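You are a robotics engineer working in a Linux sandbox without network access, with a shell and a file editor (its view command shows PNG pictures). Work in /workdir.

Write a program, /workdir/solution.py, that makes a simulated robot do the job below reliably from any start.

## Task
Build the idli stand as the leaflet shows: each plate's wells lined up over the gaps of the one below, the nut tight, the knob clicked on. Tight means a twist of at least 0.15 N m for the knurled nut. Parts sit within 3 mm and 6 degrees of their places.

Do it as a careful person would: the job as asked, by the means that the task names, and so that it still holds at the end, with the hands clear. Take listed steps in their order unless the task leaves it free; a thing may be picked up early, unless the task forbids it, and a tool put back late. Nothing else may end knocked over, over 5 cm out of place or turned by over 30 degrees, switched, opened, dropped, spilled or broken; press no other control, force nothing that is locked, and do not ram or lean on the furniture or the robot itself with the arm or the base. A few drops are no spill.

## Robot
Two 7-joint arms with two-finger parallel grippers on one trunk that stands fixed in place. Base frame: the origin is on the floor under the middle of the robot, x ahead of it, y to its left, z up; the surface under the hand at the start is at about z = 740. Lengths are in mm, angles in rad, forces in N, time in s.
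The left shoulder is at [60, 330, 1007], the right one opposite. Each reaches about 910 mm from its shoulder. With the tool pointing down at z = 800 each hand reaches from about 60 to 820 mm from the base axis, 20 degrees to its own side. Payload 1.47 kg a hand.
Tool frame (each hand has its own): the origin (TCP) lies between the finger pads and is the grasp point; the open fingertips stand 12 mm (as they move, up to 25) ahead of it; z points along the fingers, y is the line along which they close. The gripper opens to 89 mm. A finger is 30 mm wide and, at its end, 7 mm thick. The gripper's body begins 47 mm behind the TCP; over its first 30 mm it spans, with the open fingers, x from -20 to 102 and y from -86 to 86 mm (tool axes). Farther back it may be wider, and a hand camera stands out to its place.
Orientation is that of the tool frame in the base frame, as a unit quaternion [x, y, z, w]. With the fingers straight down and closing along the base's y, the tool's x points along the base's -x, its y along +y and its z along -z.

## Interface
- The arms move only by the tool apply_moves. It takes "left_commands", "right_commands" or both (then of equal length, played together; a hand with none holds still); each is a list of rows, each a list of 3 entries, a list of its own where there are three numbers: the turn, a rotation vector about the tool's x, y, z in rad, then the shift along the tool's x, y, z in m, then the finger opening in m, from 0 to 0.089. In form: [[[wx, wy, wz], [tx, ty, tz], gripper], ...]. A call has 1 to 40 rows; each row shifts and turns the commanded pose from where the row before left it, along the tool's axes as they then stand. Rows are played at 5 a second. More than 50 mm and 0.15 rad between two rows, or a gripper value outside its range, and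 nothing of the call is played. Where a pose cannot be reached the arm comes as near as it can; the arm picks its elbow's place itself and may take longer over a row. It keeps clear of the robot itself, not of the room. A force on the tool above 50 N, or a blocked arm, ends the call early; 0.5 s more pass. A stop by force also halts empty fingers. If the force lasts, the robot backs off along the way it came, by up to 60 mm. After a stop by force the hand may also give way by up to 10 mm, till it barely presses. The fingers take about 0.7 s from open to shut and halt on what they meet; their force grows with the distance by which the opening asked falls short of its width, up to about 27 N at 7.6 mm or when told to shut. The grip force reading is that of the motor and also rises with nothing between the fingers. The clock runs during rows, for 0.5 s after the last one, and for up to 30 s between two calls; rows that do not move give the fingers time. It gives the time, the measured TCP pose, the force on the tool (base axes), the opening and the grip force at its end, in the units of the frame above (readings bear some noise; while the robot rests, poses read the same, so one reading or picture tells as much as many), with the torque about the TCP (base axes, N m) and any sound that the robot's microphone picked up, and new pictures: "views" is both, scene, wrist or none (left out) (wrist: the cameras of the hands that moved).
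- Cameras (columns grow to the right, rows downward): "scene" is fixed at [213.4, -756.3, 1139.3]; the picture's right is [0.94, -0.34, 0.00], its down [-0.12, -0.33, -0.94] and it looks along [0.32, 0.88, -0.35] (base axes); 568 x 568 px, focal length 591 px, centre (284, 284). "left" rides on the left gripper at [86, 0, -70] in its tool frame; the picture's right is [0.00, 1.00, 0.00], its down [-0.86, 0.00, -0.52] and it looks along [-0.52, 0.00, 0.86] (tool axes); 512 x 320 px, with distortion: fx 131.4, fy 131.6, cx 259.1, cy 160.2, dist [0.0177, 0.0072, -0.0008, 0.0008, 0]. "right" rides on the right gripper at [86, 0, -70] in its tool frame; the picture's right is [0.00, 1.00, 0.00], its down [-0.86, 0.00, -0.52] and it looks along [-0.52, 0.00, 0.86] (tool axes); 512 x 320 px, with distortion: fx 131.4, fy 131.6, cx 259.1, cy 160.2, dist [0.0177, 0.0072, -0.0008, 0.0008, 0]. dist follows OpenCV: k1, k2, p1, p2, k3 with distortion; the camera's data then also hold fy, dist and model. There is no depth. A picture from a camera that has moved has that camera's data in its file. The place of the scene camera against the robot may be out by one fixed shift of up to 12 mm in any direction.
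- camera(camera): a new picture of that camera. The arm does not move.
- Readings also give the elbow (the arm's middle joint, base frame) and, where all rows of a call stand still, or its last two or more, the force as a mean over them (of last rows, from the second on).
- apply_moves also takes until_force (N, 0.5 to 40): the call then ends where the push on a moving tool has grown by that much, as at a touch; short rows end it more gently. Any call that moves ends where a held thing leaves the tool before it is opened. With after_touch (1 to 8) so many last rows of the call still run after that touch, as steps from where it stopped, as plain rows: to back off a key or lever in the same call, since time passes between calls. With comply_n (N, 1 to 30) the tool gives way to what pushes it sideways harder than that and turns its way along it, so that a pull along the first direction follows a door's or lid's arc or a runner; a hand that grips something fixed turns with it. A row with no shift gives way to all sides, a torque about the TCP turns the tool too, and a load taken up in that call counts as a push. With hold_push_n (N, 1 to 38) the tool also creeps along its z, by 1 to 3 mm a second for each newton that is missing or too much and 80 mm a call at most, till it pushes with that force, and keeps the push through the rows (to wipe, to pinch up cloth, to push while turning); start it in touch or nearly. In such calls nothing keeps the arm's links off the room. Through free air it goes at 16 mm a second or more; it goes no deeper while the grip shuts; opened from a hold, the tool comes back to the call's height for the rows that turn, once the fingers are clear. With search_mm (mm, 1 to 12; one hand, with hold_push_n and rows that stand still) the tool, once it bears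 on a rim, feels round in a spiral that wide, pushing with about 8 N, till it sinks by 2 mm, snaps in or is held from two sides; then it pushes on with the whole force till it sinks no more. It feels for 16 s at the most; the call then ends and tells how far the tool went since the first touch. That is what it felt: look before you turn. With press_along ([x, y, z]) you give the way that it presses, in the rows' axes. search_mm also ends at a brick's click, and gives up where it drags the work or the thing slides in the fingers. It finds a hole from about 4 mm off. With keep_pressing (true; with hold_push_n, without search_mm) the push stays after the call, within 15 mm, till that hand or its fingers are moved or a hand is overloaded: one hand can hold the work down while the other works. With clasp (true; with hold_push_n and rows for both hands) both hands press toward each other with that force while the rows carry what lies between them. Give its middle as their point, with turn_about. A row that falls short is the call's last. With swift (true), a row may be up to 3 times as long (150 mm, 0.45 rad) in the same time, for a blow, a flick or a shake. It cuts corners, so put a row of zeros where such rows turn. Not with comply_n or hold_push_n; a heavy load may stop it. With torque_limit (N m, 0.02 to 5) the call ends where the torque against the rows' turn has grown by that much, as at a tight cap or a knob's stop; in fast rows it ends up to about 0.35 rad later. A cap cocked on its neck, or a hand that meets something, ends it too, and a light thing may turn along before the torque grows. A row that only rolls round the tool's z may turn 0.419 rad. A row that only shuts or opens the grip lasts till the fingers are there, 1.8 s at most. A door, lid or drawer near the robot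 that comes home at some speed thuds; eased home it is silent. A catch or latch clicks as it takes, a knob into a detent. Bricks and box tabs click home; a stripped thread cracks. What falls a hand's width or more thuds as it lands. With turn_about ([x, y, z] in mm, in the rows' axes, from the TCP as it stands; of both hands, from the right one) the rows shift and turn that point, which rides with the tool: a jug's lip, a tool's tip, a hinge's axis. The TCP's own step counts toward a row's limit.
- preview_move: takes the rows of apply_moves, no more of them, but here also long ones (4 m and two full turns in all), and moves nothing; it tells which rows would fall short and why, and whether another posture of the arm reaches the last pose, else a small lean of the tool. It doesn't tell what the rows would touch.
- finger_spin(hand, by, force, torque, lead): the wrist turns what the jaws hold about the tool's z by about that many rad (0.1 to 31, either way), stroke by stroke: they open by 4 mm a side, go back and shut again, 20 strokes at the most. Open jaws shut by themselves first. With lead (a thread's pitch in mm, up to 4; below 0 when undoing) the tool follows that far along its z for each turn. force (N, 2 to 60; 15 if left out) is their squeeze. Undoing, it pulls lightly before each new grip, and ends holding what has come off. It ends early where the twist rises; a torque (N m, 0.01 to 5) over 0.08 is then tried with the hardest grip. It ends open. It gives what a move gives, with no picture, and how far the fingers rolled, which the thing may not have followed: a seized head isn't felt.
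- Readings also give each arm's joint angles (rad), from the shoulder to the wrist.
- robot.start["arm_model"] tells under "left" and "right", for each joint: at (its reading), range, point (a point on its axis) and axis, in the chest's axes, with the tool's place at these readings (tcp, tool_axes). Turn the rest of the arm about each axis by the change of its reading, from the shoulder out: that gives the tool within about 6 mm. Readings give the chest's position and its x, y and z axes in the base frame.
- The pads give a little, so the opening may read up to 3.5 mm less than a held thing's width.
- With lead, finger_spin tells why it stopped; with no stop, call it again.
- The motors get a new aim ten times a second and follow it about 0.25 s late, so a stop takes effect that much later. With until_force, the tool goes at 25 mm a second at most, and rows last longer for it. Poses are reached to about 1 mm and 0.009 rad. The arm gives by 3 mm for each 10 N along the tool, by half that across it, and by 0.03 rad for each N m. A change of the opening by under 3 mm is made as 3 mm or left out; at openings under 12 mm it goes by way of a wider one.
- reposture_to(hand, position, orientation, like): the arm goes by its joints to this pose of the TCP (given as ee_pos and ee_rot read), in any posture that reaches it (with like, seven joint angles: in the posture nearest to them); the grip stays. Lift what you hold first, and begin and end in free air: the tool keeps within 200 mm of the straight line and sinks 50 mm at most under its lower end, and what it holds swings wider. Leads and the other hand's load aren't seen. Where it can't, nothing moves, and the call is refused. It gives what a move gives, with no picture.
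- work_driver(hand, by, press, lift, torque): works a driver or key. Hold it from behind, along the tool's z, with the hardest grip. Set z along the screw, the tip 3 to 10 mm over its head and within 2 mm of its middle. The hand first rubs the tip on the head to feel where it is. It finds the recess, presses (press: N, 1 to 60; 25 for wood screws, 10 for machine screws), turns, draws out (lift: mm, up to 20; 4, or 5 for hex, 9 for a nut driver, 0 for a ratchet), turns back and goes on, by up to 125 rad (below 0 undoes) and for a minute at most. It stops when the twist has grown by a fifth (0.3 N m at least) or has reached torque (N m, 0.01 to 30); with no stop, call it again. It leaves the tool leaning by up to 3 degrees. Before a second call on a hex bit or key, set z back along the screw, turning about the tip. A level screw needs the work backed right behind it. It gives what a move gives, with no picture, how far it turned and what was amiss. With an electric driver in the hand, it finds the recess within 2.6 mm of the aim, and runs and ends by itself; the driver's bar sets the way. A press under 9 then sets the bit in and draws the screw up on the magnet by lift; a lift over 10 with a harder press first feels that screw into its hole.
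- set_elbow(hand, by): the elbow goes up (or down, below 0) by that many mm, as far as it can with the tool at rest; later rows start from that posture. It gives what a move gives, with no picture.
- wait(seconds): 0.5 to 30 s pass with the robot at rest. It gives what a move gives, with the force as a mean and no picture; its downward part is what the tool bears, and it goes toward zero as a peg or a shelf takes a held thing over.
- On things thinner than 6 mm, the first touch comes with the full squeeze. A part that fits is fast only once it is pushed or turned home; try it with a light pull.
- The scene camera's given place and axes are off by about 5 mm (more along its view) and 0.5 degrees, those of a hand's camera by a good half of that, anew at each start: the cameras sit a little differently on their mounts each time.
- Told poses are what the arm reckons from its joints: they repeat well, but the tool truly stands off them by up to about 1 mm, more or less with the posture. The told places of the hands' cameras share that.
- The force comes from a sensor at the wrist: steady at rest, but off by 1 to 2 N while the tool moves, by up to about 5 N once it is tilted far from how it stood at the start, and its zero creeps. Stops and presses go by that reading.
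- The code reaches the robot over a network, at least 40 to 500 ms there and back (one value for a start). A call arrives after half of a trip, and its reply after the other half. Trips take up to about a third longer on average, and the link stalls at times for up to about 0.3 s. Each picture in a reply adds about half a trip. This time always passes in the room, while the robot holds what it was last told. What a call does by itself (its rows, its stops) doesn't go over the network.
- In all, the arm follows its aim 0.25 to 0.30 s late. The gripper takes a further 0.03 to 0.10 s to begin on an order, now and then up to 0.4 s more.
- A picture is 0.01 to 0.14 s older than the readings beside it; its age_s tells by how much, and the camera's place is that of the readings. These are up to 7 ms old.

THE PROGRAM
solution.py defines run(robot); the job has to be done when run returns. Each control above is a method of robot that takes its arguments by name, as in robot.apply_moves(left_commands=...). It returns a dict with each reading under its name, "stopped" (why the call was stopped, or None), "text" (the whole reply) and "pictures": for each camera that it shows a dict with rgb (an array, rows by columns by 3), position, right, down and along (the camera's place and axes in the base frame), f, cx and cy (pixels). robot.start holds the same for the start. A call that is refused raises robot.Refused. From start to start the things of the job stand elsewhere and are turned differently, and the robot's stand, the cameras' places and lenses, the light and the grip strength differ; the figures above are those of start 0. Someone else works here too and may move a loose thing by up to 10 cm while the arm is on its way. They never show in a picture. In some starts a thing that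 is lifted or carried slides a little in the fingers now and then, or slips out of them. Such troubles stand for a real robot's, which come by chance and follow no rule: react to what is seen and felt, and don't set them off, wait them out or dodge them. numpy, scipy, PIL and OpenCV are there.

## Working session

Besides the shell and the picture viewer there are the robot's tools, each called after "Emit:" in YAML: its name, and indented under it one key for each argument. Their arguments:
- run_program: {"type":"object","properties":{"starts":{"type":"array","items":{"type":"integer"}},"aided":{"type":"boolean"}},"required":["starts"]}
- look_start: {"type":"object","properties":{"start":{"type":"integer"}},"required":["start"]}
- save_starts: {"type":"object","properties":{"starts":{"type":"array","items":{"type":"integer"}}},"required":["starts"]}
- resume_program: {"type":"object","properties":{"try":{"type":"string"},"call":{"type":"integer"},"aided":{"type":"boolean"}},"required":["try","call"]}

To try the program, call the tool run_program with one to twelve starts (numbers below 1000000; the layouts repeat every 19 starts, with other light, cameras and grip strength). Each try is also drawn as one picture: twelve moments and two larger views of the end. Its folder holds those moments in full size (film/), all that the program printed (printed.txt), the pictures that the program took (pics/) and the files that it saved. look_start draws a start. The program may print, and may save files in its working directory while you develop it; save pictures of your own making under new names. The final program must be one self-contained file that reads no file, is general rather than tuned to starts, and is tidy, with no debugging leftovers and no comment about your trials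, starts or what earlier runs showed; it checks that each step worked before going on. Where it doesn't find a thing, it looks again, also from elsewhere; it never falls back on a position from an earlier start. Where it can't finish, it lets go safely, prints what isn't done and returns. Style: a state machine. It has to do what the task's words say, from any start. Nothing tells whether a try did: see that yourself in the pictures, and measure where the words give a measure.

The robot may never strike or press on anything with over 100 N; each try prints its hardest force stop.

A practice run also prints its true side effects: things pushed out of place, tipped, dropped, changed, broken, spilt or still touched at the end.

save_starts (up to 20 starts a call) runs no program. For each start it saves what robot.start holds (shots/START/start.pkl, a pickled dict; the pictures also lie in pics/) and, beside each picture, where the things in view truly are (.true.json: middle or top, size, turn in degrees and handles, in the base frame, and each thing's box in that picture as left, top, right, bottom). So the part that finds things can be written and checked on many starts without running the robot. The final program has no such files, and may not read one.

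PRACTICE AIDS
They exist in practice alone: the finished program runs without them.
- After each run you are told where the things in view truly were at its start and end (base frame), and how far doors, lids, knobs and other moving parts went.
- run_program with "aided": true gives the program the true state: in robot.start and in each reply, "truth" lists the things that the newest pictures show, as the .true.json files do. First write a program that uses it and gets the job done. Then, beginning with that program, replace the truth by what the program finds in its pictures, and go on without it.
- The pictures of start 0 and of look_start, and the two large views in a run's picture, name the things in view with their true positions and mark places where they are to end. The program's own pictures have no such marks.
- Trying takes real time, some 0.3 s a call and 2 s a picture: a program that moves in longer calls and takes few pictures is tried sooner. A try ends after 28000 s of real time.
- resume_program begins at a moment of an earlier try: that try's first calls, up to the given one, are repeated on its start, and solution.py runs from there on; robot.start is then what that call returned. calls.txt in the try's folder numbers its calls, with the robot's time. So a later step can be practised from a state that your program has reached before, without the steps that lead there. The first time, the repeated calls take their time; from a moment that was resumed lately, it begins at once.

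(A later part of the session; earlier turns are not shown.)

```bash
cd /workdir/dev; ls; wc -l m*.py; cat m4_plan.py
```

```text
base.py
build.sh
cam0.py
d_cam.py
d_job1.py
d_job2.py
d_job3.py
d_job4.py
d_job5.py
d_job6.py
d_log.py
d_model.py
d_run.py
d_util.py
e1.py
e2.py
e3.py
e4.py
ed.py
kin0.py
m0_head.py
m1_arm.py
m2_hand.py
m3_find.py
m3_fit.py
m3_shape.py
m3_view.py
m4_plan.py
m5_job.py
m6_run.py
mont.py
resume.py
t_bias.py
t_cal.py
t_cal2.py
t_cal3.py
t_choose.py
t_col.py
t_disc.py
t_drop.py
t_find.py
t_ground.py
t_held.py
t_hold.py
t_ik.py
t_k.py
t_lay.py
t_lib.py
t_log.py
t_map.py
t_near.py
t_p.py
t_part.py
t_pics.py
t_plan.py
t_plan2.py
t_rims.py
t_rod.py
t_rod2.py
t_shape.py
t_show.py
t_slip.py
t_small.py
t_start.py
t_sup.py
t_survey.py
t_tight.py
t_tmp.py
t_v.py
tr.sh
v18
v20
x_rims.py
   138 m0_head.py
   116 m1_arm.py
   133 m2_hand.py
   231 m3_find.py
   100 m3_fit.py
   139 m3_shape.py
    64 m3_view.py
   567 m4_plan.py
   499 m5_job.py
     4 m6_run.py
    12 mont.py
  2003 total


# ------------------------------------------------------------------------------------- world

class World:
    """What is known of the table."""

    def __init__(self):
        self.parts = []             # the loose ones
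        self.stack = []             # the kinds that are on the rod
        self.spots = []             # flat places that discs have left
        self.stand = None           # its frame at z = 0, turned as the top plate is
        self.leaflet = self.ground = None
        self.front_x = np.inf       # nothing lay nearer to the table's front edge
        self.nut_tight = False

    @property
    def seat_z(self):
        return BOSS_Z + sum(kind.length for kind in self.stack)

    @property
    def top_disc(self):
        """The radius and the height of the stand's topmost disc."""
        heights = [BOSS_Z + sum(kind.length for kind in self.stack[:i]) + top.rim_z
                   for i, top in enumerate(self.stack) if top.hang]
        return (PLATE.radius, heights[-1]) if heights else (FOOT_RADIUS, TABLE_Z + 4)

    def rest_z(self, kind):
        """Where the next part comes to rest on the rod."""
        return {NUT: THREAD_START_Z, KNOB: KNOB_REST_Z}.get(kind, self.seat_z)

    def stand_shape(self):
        """The rod and what lies on it from the top disc up, with the origin at seat_z."""
        shape, z = Shape(), 0.0
        for kind in reversed(self.stack):
            z -= kind.length
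            loose = kind is KNOB or kind is NUT and not self.nut_tight
            shape += kind.shape.raised(self.rest_z(kind) - self.seat_z if loose else z)
            if kind.hang:
                break
        if KNOB not in self.stack:
            shape += Shape(((ROD_RADIUS, 0.0, ROD_TOP - 2 - self.seat_z),))
        return shape if self.stack else shape + FOOT.raised(-BOSS_Z)

    @property
    def wells_height(self):
        """The top plate's height above seat_z, or None where no plate shows."""
        if self.stack and HOOD not in self.stack:
            return -PLATE.length - SPACER.length * (self.stack[-1] is SPACER)
        return None

    def measure_stand(self, guess, views, spread):
        """The stand's frame near a guess, and the share of its outline that the pictures show."""
        shape, pose, wells = self.stand_shape(), guess @ shift(0, 0, self.seat_z), self.wells_height
        pose, shown = fit(shape, pose, views, [spread, spread, 1.5, 0, 0, 0.03 * (wells is not None)])
        if wells is not None:
            pose, shown = fit(shape, best_yaw(pose, views, wells), views, [1.5, 1.5, 1, 0, 0, 0.04])
        return placed(pose, pose[:3, 3] * [1, 1, 0]), shown.mean()

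    def find_stand(self, views):
        """The stand's frame in pictures from above, or None."""
        radius, z = self.top_disc
        places = [place for place in Ground(views, z).discs(radius) if self.clearance(place[None], 40, []) > 0]
        if self.stand is not None:
            places.insert(0, self.stand[:3, 3] + z * UP)
        rod = Shape(((ROD_RADIUS, self.seat_z, ROD_TOP - 2),)).raised(-ROD_TOP)
        best = 0.3, None
        for place in places[:9]:
            close = near_views(views, place)
            stand, shown = self.measure_stand(shift(*place[:2], 0), close, 3)
            if HOOD not in self.stack:
                shown = min(shown, 0.15 + support(rod, stand @ shift(0, 0, ROD_TOP), close).mean())
            best = max(best, (shown, stand), key=lambda found: found[0])
        return best[1]

    def fallen_discs(self, views):
        """Measurements of discs that lie by the stand or lean on it."""
        rims = leaning_rims(views, self.stand[:3, 3], lambda points: self.clearance(points[..., None, :], 0, []) > 0)
        return [found for found in (measure_disc([rim], views) for rim in rims) if self.distance_of(found[-1]) > 50]

    def on_top(self, kind, views):
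        """Small parts of a kind that lie on the stack's top disc."""
        floor = self.top_disc[1] - 2
        ground = Ground(views, floor + 8)
        places = ground.spots(ground.brass, 0.06) if kind is SPACER else ground.spots(ground.dark, 0.2)
        parts = [Part(kind, shift(*place[:2], floor)) for place in places]
        return [part for part in parts if 16 < self.distance_of(part) < PLATE.radius + 3][:1]

    def update(self, views):
        """Takes in pictures from above."""
        leaflet, wanted, fallen, perched = find_leaflet(views), STEPS[len(self.stack):], [], []
        self.leaflet = self.leaflet if leaflet is None else leaflet
        self.stand = self.find_stand(views)
        if self.stand is not None and self.ground and wanted:
            if wanted[0].hang:
                fallen = self.fallen_discs(views)
            else:
                perched = self.on_top(wanted[0], views)
        if self.leaflet is not None:
            sheet = [(up * np.tan(LEAFLET_LEAN) - 6, along * (LEAFLET_WIDTH + 20), up)
                     for up in np.linspace(-3, LEAFLET_HEIGHT, 8) for along in np.linspace(-0.5, 0.5, 8)]
            for view in views:
                view.hide(apply(self.leaflet, sheet))
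        if self.stand is not None:
            solids = [(FOOT_RADIUS + 4, TABLE_Z, TABLE_Z + 6), (16, TABLE_Z, ROD_TOP)]
            solids += [(PLATE.radius + 3, BOSS_Z - 4, self.top_disc[1] + 12 * len(perched))] if self.stack else []
            for view, (radius, *ends) in product(views, solids):
                view.hide(apply(self.stand, np.vstack([ring(radius, z, 24) for z in np.linspace(*ends, 6)])))
        self.ground = Ground(views, BOARD_Z + 8)
        before, self.parts = self.parts, perched + find_parts(self.ground, views, wanted, fallen)
        for part in self.parts:
            for old in before:
                if old.kind is part.kind and np.linalg.norm((old.middle - part.middle)[:2]) < 15:
                    part.blocked, part.doubt = old.blocked, max(part.doubt, old.doubt)
        if not before:
            self.front_x = min((part.middle[0] for part in self.parts if part.kind.hang), default=MAP_X[0])

    def distance_of(self, part):
        """How far a part lies from the rod."""
        return np.linalg.norm((part.middle - self.stand[:3, 3])[:2])

    def is_stray(self, part):
        """Whether a part lies on the stack or close by it."""
        return self.distance_of(part) < PLATE.radius + part.kind.radius + 12

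    def way_out(self, part):
        """The level shift that takes a part out from under or over the stack."""
        out = unit((part.middle - self.stand[:3, 3]) * [1, 1, 0])
        return out * max(part.kind.radius + PLATE.radius + 6 - self.distance_of(part), 0)

    def stand_pillars(self):
        if self.stand is None:
            return [(550, 100, 300, ROD_TOP + 20)]
        x, y = self.stand[:2, 3]
        disc_z = self.seat_z - sum(kind.length for kind in self.stack[-1:]) + 1
        top = (KNOB.radius, ROD_TOP + 20) if KNOB in self.stack else (ROD_RADIUS + 1, ROD_TOP)
        if self.stack and self.stack[-1].hang:
            return [(x, y, PLATE.radius + 1, disc_z), (x, y, 10, self.seat_z), (x, y, *top)]
        return [(x, y, PLATE.radius + 1, disc_z - 9), (x, y, 12, self.seat_z), (x, y, *top)]

    def pillars(self, but=None):
        return [pillar for part in self.parts if part is not but for pillar in part.pillars()]

    def clearance(self, points, radii, pillars):
        """The least gap between balls and the leaflet or the pillars, for each set of balls."""
        gap = np.full(points.shape[:-1], 100.0)
        for x, y, radius, top in pillars:
            gap = np.minimum(gap, np.maximum(np.hypot(points[..., 0] - x, points[..., 1] - y) - radius,
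                                             points[..., 2] - top))
        if self.leaflet is not None:
            back, along, up = np.moveaxis(apply(np.linalg.inv(self.leaflet), points), -1, 0)
            gap = np.minimum(gap, np.maximum.reduce([
                up * np.sin(LEAFLET_LEAN) - back * np.cos(LEAFLET_LEAN),
                np.abs(along) - LEAFLET_WIDTH / 2 - 10, up - LEAFLET_HEIGHT]) - 4)
        return (gap - radii).min(-1, initial=100)


# ---------------------------------------------------------------------------------- planning

TRAVEL_Z = 1030.0
PLAY = 14.0                 # how much wider than a part the fingers open
RIM_WIDTH = 6.0             # what they allow for the rim of a disc
HOVER = 32.0                # how high it passes over the rod
BACK_OFF = shift(0, 0, -60)  # from a part that the fingers have let go
FACINGS = np.arange(24) * 15 * DEG
TOO_COSTLY = 3.0


def crowding(gap, wanted):
    """0 with the wanted gap to spare, 1 at a touch."""
    return np.clip(1 - gap / wanted, 0, 3) ** 2


def fingers(kind, lean, depth, lift):
    """The tool in a part's frame, with the far corner of the fingertips so deep beyond its axis."""
    tip_rise = 2 * FINGER_HALF_WIDTH * abs(np.sin(lean))
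    rise = np.clip(depth * np.tan(lean), -tip_rise, tip_rise)
    return (shift(depth, 0, kind.grip_z + 0.75 + lift + rise) @ hand_pose(0, lean)
            @ shift(FINGER_HALF_WIDTH, 0, -finger_reach(kind.width)))


def grasps(part, for_rod, cramped):
    """Ways to take a part from above: its frame, the tool in that frame, and a cost."""
    kind = part.kind
    styles = [(37, 23, 0, 0.0)]
    if not kind.hang and tilt_of(part.pose) > 30 * DEG:
        styles += [(lean, depth, 2.5, 0.2 + abs(lean - 37) / 80 + 0.2 * (depth < 5))
                   for lean in (30, 37, 45, 53) + (() if for_rod else (70, 90))
                   for depth in (kind.radius - 2, 15) + (4,) * cramped]
    elif not for_rod:
        styles += [(0, 15, 0, 0.1), (-37, 1, 0, 0.0), (-50, 1, 0, 0.1), (-58, 1, 0, 0.3)]
        if cramped:
            styles += [(lean, depth, lift, 0.04 * lift + 0.2 * (depth < 10)) for lean, depth, lift in
                       product((0, 15, 26), (5, 15), (0,) if kind.hang else (0, 3, 5.5))]
    elif not kind.hang:
        styles += [(37, 23, 2, 0.1)]
    poses = [] if part.overturned else [part.pose]
    if part.lying and kind is not KNOB:
        poses.append(part.pose @ about_middle(kind, turn("x", np.pi)))
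    for pose in poses:
        downhill = bearing(-pose[2, :3])
        for facing, (lean, depth, lift, cost) in product(FACINGS[:1] if part.lying else FACINGS, styles):
            tool = fingers(kind, lean * DEG, depth, lift)
            if kind is PLATE:
                yield pose, turn("z", facing) @ tool, cost
            else:
                yield pose @ turn("z", downhill + facing), tool, cost


def at_rim(kind, slope, depth, play):
    """The tool in the frame of a disc's rim, sloping down to it, the lower finger so deep under it."""
    opening = RIM_WIDTH + PLAY
    return (shift(-kind.radius, 0, -1) @ turn("y", np.pi / 2 + slope) @ turn("z", np.pi / 2)
            @ shift(0, opening / 2 - play, depth - finger_reach(opening)))


def pinches(part):
    """Ways to take a disc by its rim, a plate between its wells: its frame, the tool in that frame, and a cost."""
    styles = ((15, 14, 5, 0.0), (35, 14, 2.5, 0.1), (35, 9, 1, 0.25), (35, 5, 0, 0.45))
    for facing, (slope, depth, play, cost), roll in product(FACINGS, styles, (0, np.pi)):
        off = abs(wrap(facing, WELL_PITCH)) * (part.kind is PLATE)
        if off < 35 * DEG:
            tool = part.rim @ turn("z", facing) @ at_rim(part.kind, slope * DEG, depth, play) @ turn("z", roll)
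            yield part.pose, np.linalg.inv(part.pose) @ tool, cost + 0.3 * (off > 20 * DEG)


def sideways(tool):
    return unit(tool[:3, 1] * [1, 1, 0])


def entry_above(pose, shoulder):
    """The pose at travelling height from which the hand comes down."""
    out = (pose[:3, 3] - shoulder) * [1, 1, 0]
    return placed(pose, shoulder * [1, 1, 0] + TRAVEL_Z * UP + out * np.clip(600 / np.linalg.norm(out), 0.75, 1))


def looks_before(ready, skew):
    """The poses from which a part is looked at on the way down to it; skew sets the first two aside.

    Where the camera is over the fingers, the hand also stands back, to see past them."""
    back = -100 * ready[:3, 2] * [1, 1, 0] * (ready[2, 0] > 0.1)
    return [moved(ready, (skew + across) * sideways(ready) + back + 72 * UP) for across in (40, -40)] + [
        moved(ready, 22 * UP)]


def between(keys, counts):
    """So many even steps from each pose or point to the next."""
    return np.concatenate([blend(a, b, count) if np.ndim(a) == 2 else np.linspace(a, b, count + 1)[1:]
                           for a, b, count in zip(keys, keys[1:], counts)])


@dataclass
class Goal:
    """Where a part is to be put, on the rod or with its lowest point on a flat spot, and how it is held for that."""
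    kind: Kind
    position: np.ndarray
    yaws: np.ndarray
    on_rod: bool

    lift = 55.0             # how high the part is carried; no higher, so that a fall is short

    @property
    def width(self):
        return self.kind.width

    def grasps(self, part, cramped):
        return grasps(part, self.on_rod, cramped)

    def ready(self, grasp, hold):
        """The pose from which the fingers go straight to the grasp."""
        return moved(grasp, 8 * ((grasp @ hold)[:3, 2] if self.kind.hang else UP))

    def settled(self, hold):
        """A hold after the fingers have shut and squared the part between them."""
        return placed(swing(hold[:3, 2], unit(hold[:3, 2] * [1, 0, 1])) @ hold, hold[:3, 3] * [1, 0, 1])

    def tools(self, frame, hold):
        """The poses in which the tool may end with a part that was taken in this frame."""
        rest = frame if Part(self.kind, frame).lying and not self.on_rod else levelled(frame)
        height = 0.0 if self.on_rod else rest[2, 3] - Part(self.kind, rest).lowest
        return [placed(turn("z", yaw - yaw_of(rest)) @ rest, self.position + height * UP) @ np.linalg.inv(hold)
                for yaw in self.yaws]

    def way_down(self, tool):
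        """The poses that lead down to the tool's last one."""
        heights = ROD_TOP - self.position[2] + np.array([HOVER, 0]) if self.on_rod else (self.lift, self.lift - 35)
        return [moved(tool, height * UP) for height in (*heights, 0)]
< truncated lines 374-436 >
...ts = apply(tool, balls[:, :3])
        under = points[:, 2] - balls[:, 3] - self.world.ground.at(self.world.ground.floor, points)
        return crowding(under, np.where(balls[:, 3] < 10, 2, 10)).max()

    def efforts(self, arm, starts, paths):
        """What it costs an arm to follow tool paths from postures, and the postures in which it ends."""
        track, miss = arm.model.follow(np.array(starts), np.array(paths))
        strain, links = arm.model.strain(track), arm.model.link_balls(track)
        gap = np.minimum(self.world.clearance(links, 65, self.world.stand_pillars()), links[..., 2].min(-1) - 830)
        costs = strain.max(1) + 0.3 * strain.mean(1) + crowding(gap.min(1), 25)
        return np.where((miss < 0.004) & (costs < 1.4), costs, np.inf), track[:, -1]

    def postures(self, arm, path):
        """The ways for an arm to follow a path: (cost, first posture, last posture)."""
        ends = arm.model.postures(path[-1], 3)
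        if not ends:
            return []
        keys = [path[-1], *path[::-1]]
        back = between(keys, [int(apart(a, b)[0] / 90) + 1 for a, b in zip(keys, keys[1:])])
        return [way for way in zip(*self.efforts(arm, ends, [back] * len(ends)), ends) if way[0] < np.inf]

    def placings(self, arm, part, frame, hold, goal, known):
        """The tool poses in which a held part can end at a goal: (pose, cost of crowding, ways down)."""
        found = []
        for tool in goal.tools(frame, hold):
            key = (arm.side, *np.rint(tool[:3, :3] * 50).flat, *np.rint(tool[:3, 3]))
            if key not in known:
                path, balls = goal.way_down(tool), gripper_balls(goal.width + PLAY / 2)
                cost = (self.floor_cost(tool, balls) + crowding(self.room(path, balls, self.world.pillars(but=part)), 8)
                        + crowding(self.room(path, balls, self.world.stand_pillars()), 2 if goal.on_rod else 15))
                known[key] = cost, self.postures(arm, [tool @ BACK_OFF] + path) if cost < 1 else []
            if known[key][1]:
                found.append((tool, *known[key]))
        return found

    def hazard(self, part, points):
        """How bad a fall from each of some points would be: high, on to other things or by the table's edge."""
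        world = self.world
        below = (points * [1, 1, 0] + TABLE_Z * UP)[..., None, :]
        gap = world.clearance(below, part.kind.radius, world.pillars(but=part) + world.stand_pillars())
        brink = world.front_x + 70 * (not part.kind.hang) - points[..., 0]
        return (0.3 + np.clip(1 - gap / 30, 0, 2) + np.clip(brink / 30, 0, 3)) * (points[..., 2] - TABLE_Z) / 100

    def tracks(self, part, start, goal):
        """The safest level lines for a part's middle: (risk, bend, end).  For the rod they end beside the stand."""
        stand, near = np.append(self.world.stand[:2, 3], start[2]), part.kind.radius + PLATE.radius + 12
        ends = [np.append(goal.position[:2], start[2])]
        if goal.on_rod:
            ends = stand + np.vstack([ring(near + more, 0, 16) for more in (4, 45, 90)])
        found = []
        for end in ends:
            aside, high = unit(np.cross(UP, end - start)), (ROD_TOP + HOVER - start[2]) * UP
            onward = [end + high, stand + high] if goal.on_rod else [end, end]
            lines = np.array([between([start, start, (start + end) / 2 + bend * aside, end, *onward], [1, 6, 6, 2, 6])
                              for bend in (0, 60, -60, 130, -130, 210, -210)])
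            lengths = np.linalg.norm(np.diff(lines, axis=1), axis=2)
            risks = (self.hazard(part, (lines[:, 1:] + lines[:, :-1]) / 2) * lengths).sum(1) / 1500
            passing = np.linalg.norm(lines[:, :13] - stand, axis=2).min(1)
            risks[passing < min(near, np.linalg.norm(start - stand) - 2)] = np.inf
            found += [(risks[i], lines[i, 6], end) for i in np.argsort(risks)[:1 if goal.on_rod else 4]]
        return sorted((track for track in found if track[0] < np.inf), key=lambda track: track[0])[:12]

    def carry(self, arm, q, part, tool, hold, goal, known):
        """The best way to a goal for a part that is held in this posture and pose, or None."""
        kind, pillars = part.kind, self.world.pillars(but=part) + self.world.stand_pillars()
        middle = hold @ shift(0, 0, kind.length / 2)
        rim = apply(hold, ring(kind.radius - 10, (kind.length - kind.hang) / 2, 16))
        balls = np.vstack([gripper_balls(goal.width), np.column_stack([rim, np.full(16, 18 if kind is KNOB else 12)])])
        placings = sorted(self.placings(arm, part, tool @ hold, hold, goal, known), key=lambda placing: (
            placing[1] + min(cost + 0.15 * np.abs(first - q).max() for cost, first, _ in placing[2])))[:8]
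        for higher in (0, 45):
            start, plans = moved(tool @ middle, higher * UP), []
            for (risk, bend, foot), (last, cost, _) in product(self.tracks(part, start[:3, 3], goal), placings):
                way, end = goal.way_down(last), last @ middle
                frames = [start, placed(blend(start, end, 2)[0], bend), placed(end, foot),
                          placed(end, np.append(foot[:2], (way[0] @ middle)[2, 3]))]
                keys = list(frames @ np.linalg.inv(middle))
                plans.append(Carry(risk + cost + 0.05 * apart(tool, last)[1] + apart(keys[-1], way[0])[0] / 600, keys, way))
            if not plans:
                continue
            paths = np.array([between([tool, *plan.keys, *plan.way_down, plan.way_down[-1] @ BACK_OFF],
                                      [1, 5, 5, 3, 3, 1, 2, 1]) for plan in plans])
            spare = min(12, max(self.room([tool], balls, pillars), 1))
            costs = (np.array([plan.cost for plan in plans]) + self.efforts(arm, [q] * len(paths), paths)[0]
                     + 2 * crowding(self.room(paths[:, 1:17], balls, pillars), spare))
            if costs.min() < TOO_COSTLY - 1:
                return replace(plans[costs.argmin()], cost=costs.min())
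        return None

    def grasp_cost(self, part, goal, grasp, hold, skew):
        """What a grasp costs for coming near the table or the things round the part."""
        balls, loose = gripper_balls(goal.width + PLAY), self.world.pillars(but=part)
        cost = sum(0.7 * (np.cos(facing_of(grasp) - facing) ** 2 > 0.7) for facing in part.blocked)
        if not part.kind.hang and 0 < tilt_of(part.pose) < 30 * DEG and not self.world.is_stray(part):
            loose.append((*(part.middle - 14 * unit(part.pose[:3, 2] * [1, 1, 0]))[:2], 7, part.lowest + 9))
        ready = goal.ready(grasp, hold)
        path = looks_before(ready, skew) + [ready, grasp]
        spare = np.clip(self.world.distance_of(part) - PLATE.radius - part.kind.radius - 15, 2, 20)
        return (cost + self.floor_cost(np.array(path[-2:]), balls) + crowding(self.room(path, balls, loose), 5)
                + crowding(self.room(path, balls, self.world.stand_pillars()), spare))

    def picks(self, arm, part, goal, known):
        """The better ways for this arm to take a part, each with a guess at the cost of placing it."""
        found, bound = [], TOO_COSTLY
        for frame, tool, style in goal.grasps(part, self.world.distance_of(part) < part.kind.radius + 110):
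            grasp, hold = frame @ tool, np.linalg.inv(tool)
            cost, skew = min((style + self.grasp_cost(part, goal, grasp, hold, skew) + abs(skew) / 400, skew)
                             for skew in (0, 40, -40))
            if cost > bound:
                continue
            looks = looks_before(goal.ready(grasp, hold), skew)
            for effort, *postures in self.postures(arm, [entry_above(looks[0], arm.model.shoulder), *looks, grasp]):
                guess = min((crowded + more + 0.15 * np.abs(first - postures[1]).max()
                             for _, crowded, ways in self.placings(arm, part, frame, hold, goal, known)
                             for more, first, _ in ways), default=np.inf)
                if cost + effort + guess < bound:
                    found.append((guess, Pick(arm, part, hold, grasp, skew, postures, goal, cost + effort)))
                    bound = min(bound, cost + effort + guess + 0.5)
        return found

    def rod_goal(self, kind):
        world = self.world
        yaws = FACINGS
        if kind is PLATE and world.stack:
            yaws = yaw_of(world.stand) + (np.arange(3) + 0.5) * WELL_PITCH
        return Goal(kind, world.stand[:3, 3] + world.rest_z(kind) * UP, yaws, True)

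    def home_goal(self, part, sort):
        """The place where a part lies or lay, moved clear of the stack."""
        place = part.middle + self.world.way_out(part)
        floor = self.world.ground.at(self.world.ground.floor, place + ring(0.7 * part.kind.radius, 0, 8)).max()
        return sort(part.kind, np.append(place[:2], floor), FACINGS, False)

    def spot_goals(self, part, sort):
        """The free spots, those nearest to the robot's middle first, and last the part's own."""
        goals = [sort(part.kind, spot, FACINGS, False) for spot in sorted(self.world.spots, key=lambda spot: np.hypot(*spot[:2]))]
        things = [(x, y, radius, np.inf) for x, y, radius, _ in self.world.pillars(but=part) + self.world.stand_pillars()]
        return [goal for goal in goals + [self.home_goal(part, sort)]
                if self.world.clearance(goal.position[None], max(part.kind.radius + 2, 40), things) > -6]

    def best_pick(self, parts, goal, busy):
        """The best way for either arm to take one of these parts to a goal, or None."""
        known, guesses, best = {}, [], (np.inf, None)
        for part in parts:
            risk = min((track[0] for track in self.tracks(part, part.middle + goal.lift * UP, goal)), default=1.0)
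            for arm in self.arms:
                if np.linalg.norm(part.middle - arm.model.shoulder) < 950:
                    dislike = part.doubt + 0.1 * (arm is not busy) + 0.3 * tilt_of(part.pose)
                    guesses += [(pick.cost + guess + risk + dislike, dislike, pick)
                                for guess, pick in self.picks(arm, part, goal, known)]
        for n, (guess, dislike, pick) in enumerate(sorted(guesses, key=lambda entry: entry[0])[:30]):
            if guess > best[0] or n > 5 and guess > best[0] - 0.3:
                break
            lifted = moved(pick.grasp, self.world.way_out(pick.part) + goal.lift * UP)
            carry = self.carry(pick.arm, pick.postures[1], pick.part, lifted, goal.settled(pick.hold), goal, known)
            if carry and pick.cost + carry.cost + dislike < best[0]:
                best = pick.cost + carry.cost + dislike, replace(pick, cost=pick.cost + carry.cost)
        return best[1]

    def choose(self, kind, busy):
        """How to go on with a part of this kind; one that has fallen by the stand is taken first."""
        parts = [part for part in self.world.parts if part.kind is kind]
        strays = [part for part in parts if self.world.is_stray(part) and part.doubt < 1]
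        return self.choose_among(strays, busy) or self.choose_among([part for part in parts if part not in strays], busy)

    def choose_among(self, parts, busy):
        """The way to take one of some parts: straight to the rod, or first to a handier spot."""
        best = self.best_pick(parts, self.rod_goal(parts[0].kind), busy) if parts else None
        if best and best.cost < 1.9:
            return best
        for sort, part in product((Goal, RimGoal), sorted(parts, key=lambda part: part.doubt)):
            if sort is RimGoal and (best or not part.kind.hang):
                break
            for goal in self.spot_goals(part, sort):
                if np.linalg.norm(goal.position - part.middle) > 30 or part.lying or part.overturned:
                    first = self.best_pick([part], goal, busy)
                    if first and (not best or first.cost + 0.5 < best.cost):
                        return first
        return best

    def lookout(self, arm, view, direction):
        """The posture in which a camera on one side of the stand sees most of what lies round it, or None."""
        stand = self.world.stand[:3, 3]
        eye, round_it = stand + 150 * heading(direction) + 1070 * UP, stand + np.vstack([ring(far, 780, 12) for far in (50, 130)])
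        tools = [placed(hand_pose(facing, lean * DEG) @ MOUNT, eye) @ np.linalg.inv(MOUNT)
                 for facing, lean in product(FACINGS[::2], (-15, 5, 25, 40))]
        shares = [sample(view.open, view.project(apply(view.tool @ np.linalg.inv(tool), round_it))[None]).mean() for tool in tools]
        options = [(0.3 * arm.model.strain(q) + 0.03 * np.abs(q - arm.joints).max() - share, q)
                   for tool, share in zip(tools, shares) if share > 0.6 and self.room([tool], gripper_balls(89), []) > 30
                   for q in arm.model.postures(tool, 2)]
        return min(options, key=lambda option: option[0], default=(0, None))[1]

    def retreat(self, arm):
        """The poses that take an empty hand out from among the things, up to travelling height."""
        start, ways = arm.aim, []
        inward = unit((arm.model.shoulder - start[:3, 3]) * [1, 1, 0])
        for back, pull, share in product((40, 0), (0, 70, 160), (0, 0.5, 1)):
            out = start @ shift(0, 0, -back)
            top = swing(out[:3, 2], unit((1 - share) * out[:3, 2] - share * UP)) @ out
            top = placed(top, np.append((out[:3, 3] + pull * inward)[:2], max(ROD_TOP + 85, out[2, 3])))
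            ways.append((0.2 * (not back) + pull / 2000 + 0.05 * share, [out, moved(out, 25 * UP), top]))
        paths = np.array([between([start, *keys], [2, 1, 8]) for _, keys in ways])
        gaps = self.room(paths[:, 2:], gripper_balls(arm.opening), self.world.pillars() + self.world.stand_pillars())
        efforts = np.minimum(self.efforts(arm, [arm.joints] * len(ways), paths)[0], 2)
        return ways[np.argmin([cost for cost, _ in ways] + efforts + 2 * crowding(gaps, 12))][1]

    def routes(self, arm, q):
        """Lists of postures that lead an empty hand to one in free air, the roomiest first."""
        model, start = arm.model, arm.joints
        pillars, middle, rated = self.world.pillars() + self.world.stand_pillars(), (start + q) / 2, []
        for via in (middle, middle - [0, 0.25, 0, 0, 0, 0, 0], middle - [0, 0.5, 0, 0.3, 0, 0, 0],
                    np.array([middle[0], -0.4, middle[2], 1.9, 0, 1.5, middle[6]])):
            line = np.vstack([np.linspace(start, via, 14), np.linspace(via, q, 14)])
            tool = model.frames(line)[1]
            gap = min(self.room(tool, gripper_balls(arm.opening), pillars), tool[:, 2, 3].min() - 870,
                      self.world.clearance(model.link_balls(line), 65, pillars).min())
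            rated.append((min(gap, 25), [q] if via is middle else [via, q]))
        return [route for gap, route in sorted(rated, key=lambda pair: -pair[0]) if gap > 0]
```

```bash
cd /workdir/dev; cat m0_head.py m1_arm.py
```

```text
"""Builds the idli stand: five plates and spacers in turn, the hood, the nut and the knob.

The hand cameras survey the table, then measure each part and the rod from close by.  A part
is taken with the fingers leaning, so that the rod passes the palm as the part goes down it.

Lengths are in mm and angles in rad.  A pose is a 4 x 4 matrix in the base frame.  The frame
of a part has its z along the bore and its origin at the lower mouth of the bore.
"""
from copy import copy
from dataclasses import dataclass, field, replace
from enum import Enum, auto
from functools import partial
from itertools import combinations, product

import cv2
import numpy as np
from scipy import ndimage
from scipy.spatial.transform import Rotation

DEG = np.pi / 180
UP = np.array([0.0, 0.0, 1.0])
SIDES = {"left": 1, "right": -1}

TABLE_Z = 740.0
BOARD_Z = TABLE_Z + 9
BOSS_Z = TABLE_Z + 26
ROD_TOP = TABLE_Z + 184
ROD_RADIUS = 3.9
FOOT_RADIUS = 58.0
LEAFLET_WIDTH, LEAFLET_HEIGHT, LEAFLET_LEAN = 420.0, 265.0, 33 * DEG


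class Trouble(Exception):
    """A step did not work."""


# ------------------------------------------------------------------------------------ poses

def turn(axis, angle):
    """Rotation(s) about the x, y or z axis."""
    angle = np.asarray(angle, float)
    i, j = {"x": (1, 2), "y": (2, 0), "z": (0, 1)}[axis]
    out = np.tile(np.eye(4), angle.shape + (1, 1))
    out[..., i, i] = out[..., j, j] = np.cos(angle)
    out[..., j, i] = np.sin(angle)
    out[..., i, j] = -np.sin(angle)
    return out


def shift(x, y, z):
    out = np.eye(4)
    out[:3, 3] = x, y, z
    return out


def twist(step):
    """The pose for a shift (three numbers) and a rotation vector (three more)."""
    out = shift(*step[:3])
    out[:3, :3] = Rotation.from_rotvec(step[3:]).as_matrix()
    return out


def apply(pose, points):
    return np.asarray(points) @ np.swapaxes(pose[..., :3, :3], -1, -2) + pose[..., None, :3, 3]


def placed(pose, position):
    out = pose.copy()
    out[:3, 3] = position
    return out


def moved(pose, offset):
    return placed(pose, pose[:3, 3] + offset)


def unit(vectors):
    return vectors / np.maximum(np.linalg.norm(vectors, axis=-1, keepdims=True), 1e-9)


def heading(angle):
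    return np.array([np.cos(angle), np.sin(angle), 0.0])


def bearing(vector):
    return np.arctan2(vector[1], vector[0])


def wrap(angle, period=2 * np.pi):
    return (angle + period / 2) % period - period / 2


def tilt_of(pose):
    return np.arccos(np.clip(pose[2, 2], -1, 1))


def swing(start, end):
    """The least rotation that takes one direction into another."""
    axis = np.cross(start, end)
    return twist(np.r_[0, 0, 0, unit(axis) * np.arctan2(np.linalg.norm(axis), np.dot(start, end))])


def levelled(pose):
    return placed(swing(pose[:3, 2], UP) @ pose, pose[:3, 3])


def yaw_of(pose):
    return bearing(levelled(pose)[:3, 0])


def apart(one, other):
    """The distance and the angle between two poses."""
    change = np.linalg.inv(one) @ other
    return np.linalg.norm(change[:3, 3]), Rotation.from_matrix(change[:3, :3]).magnitude()


def blend(start, end, count):
    """So many even steps from one pose to another, the first pose left out."""
    share = np.arange(1, count + 1)[:, None] / count
    spin = Rotation.from_matrix(start[:3, :3].T @ end[:3, :3]).as_rotvec()
    out = np.tile(np.eye(4), (count, 1, 1))
    out[:, :3, :3] = start[:3, :3] @ Rotation.from_rotvec(share * spin).as_matrix()
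    out[:, :3, 3] = start[:3, 3] + share * (end[:3, 3] - start[:3, 3])
    return out


def hand_pose(facing, lean):
    """Fingers down, the camera behind them, their tips swung forward by lean."""
    return turn("z", facing) @ turn("y", np.pi - lean)


def facing_of(tool):
    return bearing(tool[:3, 1]) - np.pi / 2


def ring(radius, z, count):
    angle = np.arange(count) * 2 * np.pi / count
    return np.stack([radius * np.cos(angle), radius * np.sin(angle), np.full(count, z)], -1)


# ------------------------------------------------------------------------------------- arms

UPPER_ARM = np.array([52.5, 0.0, 293.0])
FOREARM = np.array([-77.5, 0.0, 342.5])
WRIST_OFFSET = np.array([-76.0, 0.0, 97.0])
FLANGE_TO_TOOL = shift(0, 0, 149.8) @ turn("z", np.pi)
STRAIGHT_ELBOW = np.arctan2(UPPER_ARM[0], UPPER_ARM[2]) - np.arctan2(FOREARM[0], FOREARM[2])
FINGER_HALF_WIDTH = 15.0


def finger_reach(opening):
    """How far the fingertips stand ahead of the tool's origin."""
    return np.interp(opening, (20, 30, 40, 60, 89), (25.5, 25.2, 24.3, 21.3, 12.6))


def gripper_balls(opening):
    """Balls (x, y, z, radius) that fill out the gripper, in its own axes."""
    tip, side = finger_reach(opening), opening / 2
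    balls = []
    for sign in (-1, 1):
        for x in (-11.5, 0, 11.5):
            balls += [(x, sign * (side + 3.5), tip - z, 3.5) for z in (3.5, 12)]
        balls += [(x, sign * (side + 7), tip - z, 8) for x in (-8, 8) for z in (24, 42)]
        balls += [(0, sign * (side + 38), -52, 13), (0, sign * 28, -70, 26), (0, sign * 18, -115, 36)]
    balls += [(-42, 0, -102, 19), (-42, 0, -120, 19), (88, 0, -84, 20), (60, 0, -115, 14), (0, 0, -170, 48)]
    return np.array(balls, float)


class Kinematics:
    """The model of one arm, for many postures at a time."""

    def __init__(self, start, side):
        model = start["arm_model"][side]
        self.shoulder = np.add(start["chest position"], model["point"][0])
        self.roll = np.sign(model["axis"][0][2])
        self.limits = np.array(model["range"])
        self.limits[3] = STRAIGHT_ELBOW + 0.1, self.limits[3, 1] - 0.1

    def frames(self, q):
        """The frames of the seven joints, and the tool's pose."""
        pose, joints = shift(*self.shoulder), []
        for i, link in enumerate((None, None, None, UPPER_ARM, FOREARM, None, WRIST_OFFSET)):
            if link is not None:
                pose = pose @ shift(*link)
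            pose = pose @ (turn("y", q[..., i]) if i % 2 else turn("z", self.roll * q[..., i]))
            joints.append(pose)
        return np.stack(joints, -3), pose @ FLANGE_TO_TOOL

    def jacobian(self, joints, tool):
        axes = np.where(np.arange(7)[:, None] % 2, joints[..., :3, 1], self.roll * joints[..., :3, 2])
        levers = (tool[..., None, :3, 3] - joints[..., :3, 3]) / 500
        return np.swapaxes(np.concatenate([np.cross(axes, levers), axes], -1), -1, -2)

    def postures(self, tool, count):
        """The easiest few postures that reach a pose."""
        q7 = np.tile(np.linspace(-2.9, 2.9, 59), 2)
        hand = tool @ np.linalg.inv(FLANGE_TO_TOOL) @ turn("z", -self.roll * q7) @ shift(*-WRIST_OFFSET)
        span = hand[:, :3, 3] - self.shoulder
        upper, fore = np.linalg.norm(UPPER_ARM), np.linalg.norm(FOREARM)
        with np.errstate(invalid="ignore", divide="ignore"):
            bend = np.arccos(((span ** 2).sum(1) - upper ** 2 - fore ** 2) / (2 * upper * fore))
            q4 = bend + STRAIGHT_ELBOW
            local = unit(UPPER_ARM @ turn("y", q4)[:, :3, :3] + FOREARM)
            seen = np.einsum("nji,nj->ni", hand[:, :3, :3], unit(span))
            spread = np.arccos(local[:, 2] / np.hypot(seen[:, 0], seen[:, 2]))
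        q6 = wrap(np.repeat([1, -1], len(q7) // 2) * spread - np.arctan2(seen[:, 0], seen[:, 2]))
        before = hand @ turn("y", -q6)
        seen = np.einsum("nji,nj->ni", before[:, :3, :3], span)
        q5 = wrap(np.arctan2(local[:, 1], local[:, 0]) - np.arctan2(seen[:, 1], seen[:, 0]))
        top = before @ turn("z", -q5) @ turn("y", -q4)
        q1, q3 = np.arctan2(top[:, 1, 2], top[:, 0, 2]), np.arctan2(top[:, 2, 1], -top[:, 2, 0])
        q2 = np.arccos(np.clip(top[:, 2, 2], -1, 1))
        flip = np.abs(q1) + np.abs(q3) > np.pi
        q = np.stack([self.roll * wrap(q1 + np.pi * flip), np.where(flip, -q2, q2),
                      self.roll * wrap(q3 + np.pi * flip), q4, self.roll * q5, q6, q7], -1)
        q = q[np.isfinite(q).all(1)]
        strain, best = self.strain(q), []
        for i in np.argsort(strain):
            if strain[i] < 1 and len(best) < count and all(np.abs(q[i] - b).max() > 0.4 for b in best):
                best.append(q[i])
        return best

    def follow(self, q, paths):
        """The postures along tool paths when the joints move least, and each path's worst miss."""
        track, miss = [], np.zeros(len(q))
        for goal in np.swapaxes(paths, 0, 1):
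            for _ in range(3):
                joints, tool = self.frames(q)
                spin = np.cross(tool[:, :3, :3], goal[:, :3, :3], axis=1).sum(2) / 2
                error = np.hstack([(goal[:, :3, 3] - tool[:, :3, 3]) / 500, spin])
                jac = self.jacobian(joints, tool)
                pull = np.linalg.solve(jac @ np.swapaxes(jac, 1, 2) + 1e-4 * np.eye(6), error[..., None])
                q = np.clip(q + (jac * pull).sum(1), *self.limits.T)
            track.append(q)
            miss = np.maximum(miss, np.linalg.norm(error, axis=1))
        return np.stack(track, 1), miss

    def strain(self, q):
        """About 0 in an easy posture; 1 at a joint's end, a singularity or a low elbow."""
        joints, tool = self.frames(q)
        margin = np.minimum(q - self.limits[:, 0], self.limits[:, 1] - q).min(-1)
        jac = self.jacobian(joints, tool)
        weakest = np.sqrt(np.abs(np.linalg.eigvalsh(jac @ np.swapaxes(jac, -1, -2))[..., 0]))
        span = unit(joints[..., 4, :3, 3] - self.shoulder)
        upright = (unit(np.cross(span, joints[..., 3, :3, 3] - self.shoulder)) * unit(np.cross(span, UP))).sum(-1)
        return (np.maximum(0, (0.5 - margin) / 0.46) ** 2 + np.maximum(0, (0.2 - weakest) / 0.17) ** 2
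                + 0.8 * (1 - upright))

    def link_balls(self, q):
        """The middles of balls of radius 65 that fill out the forearm and the wrist."""
        joints, _ = self.frames(q)
        elbow, wrist, flange = (joints[..., i, :3, 3] for i in (3, 4, 6))
        return np.stack([elbow, flange, (wrist + flange) / 2]
                        + [wrist + share * (elbow - wrist) for share in (0, 0.2, 0.4, 0.7)], -2)
```

```bash
cd /workdir/dev; sed -n 258,345p m4_plan.py
```

```text
    on_rod: bool

    lift = 55.0             # how high the part is carried; no higher, so that a fall is short

    @property
    def width(self):
        return self.kind.width

    def grasps(self, part, cramped):
        return grasps(part, self.on_rod, cramped)

    def ready(self, grasp, hold):
        """The pose from which the fingers go straight to the grasp."""
        return moved(grasp, 8 * ((grasp @ hold)[:3, 2] if self.kind.hang else UP))

    def settled(self, hold):
        """A hold after the fingers have shut and squared the part between them."""
        return placed(swing(hold[:3, 2], unit(hold[:3, 2] * [1, 0, 1])) @ hold, hold[:3, 3] * [1, 0, 1])

    def tools(self, frame, hold):
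        """The poses in which the tool may end with a part that was taken in this frame."""
        rest = frame if Part(self.kind, frame).lying and not self.on_rod else levelled(frame)
        height = 0.0 if self.on_rod else rest[2, 3] - Part(self.kind, rest).lowest
        return [placed(turn("z", yaw - yaw_of(rest)) @ rest, self.position + height * UP) @ np.linalg.inv(hold)
                for yaw in self.yaws]

    def way_down(self, tool):
        """The poses that lead down to the tool's last one."""
        heights = ROD_TOP - self.position[2] + np.array([HOVER, 0]) if self.on_rod else (self.lift, self.lift - 35)
        return [moved(tool, height * UP) for height in (*heights, 0)]


class RimGoal(Goal):
    """A flat spot for a disc that is taken by its rim, and laid there with its hub up."""
    lift = 135.0
    width = RIM_WIDTH

    def grasps(self, part, cramped):
        return pinches(part)

    def ready(self, grasp, hold):
        normal = (grasp @ hold)[:3, 2]
        return moved(grasp, 22 * unit(np.cross(normal, np.cross(normal, grasp[:3, 2]))))

    def settled(self, hold):
        rim = hold @ shift(0, 0, self.kind.rim_z)
        outward = self.kind.radius * unit(np.cross(rim[:3, 2], np.cross(rim[:3, 2], UP)))
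        flat = swing(rim[:3, 2], np.sign(rim[:3, 2] * [0, 1, 0]))
        return shift(*(rim[:3, 3] + outward) * [1, 0, 1]) @ flat @ shift(*-rim[:3, 3] - outward) @ hold

    def tools(self, frame, hold):
        tool = at_rim(self.kind, 35 * DEG, 5, 0) @ turn("z", np.pi * (hold[1, 2] < 0))
        return shift(*self.position + 12 * UP) @ turn("z", self.yaws) @ tool


@dataclass
class Pick:
    """A plan to take a part."""
    arm: Arm
    part: Part
    hold: np.ndarray        # the part's frame in the tool's axes
    grasp: np.ndarray
    skew: float
    postures: tuple         # at the start and at the end of the way down
    goal: Goal
    cost: float

    @property
    def by_rim(self):
        return isinstance(self.goal, RimGoal)


@dataclass
class Carry:
    """A plan to bring a held part to a goal."""
    cost: float
    keys: list
    way_down: list


class Planner:
    """Chooses grasps, postures and paths that stay in reach and clear of things."""

    def __init__(self, world, arms):
        self.world, self.arms = world, arms
        self.columns = [(*arm.model.shoulder[:2], 70, arm.model.shoulder[2] + 60) for arm in arms]

    def room(self, poses, balls, pillars):
```

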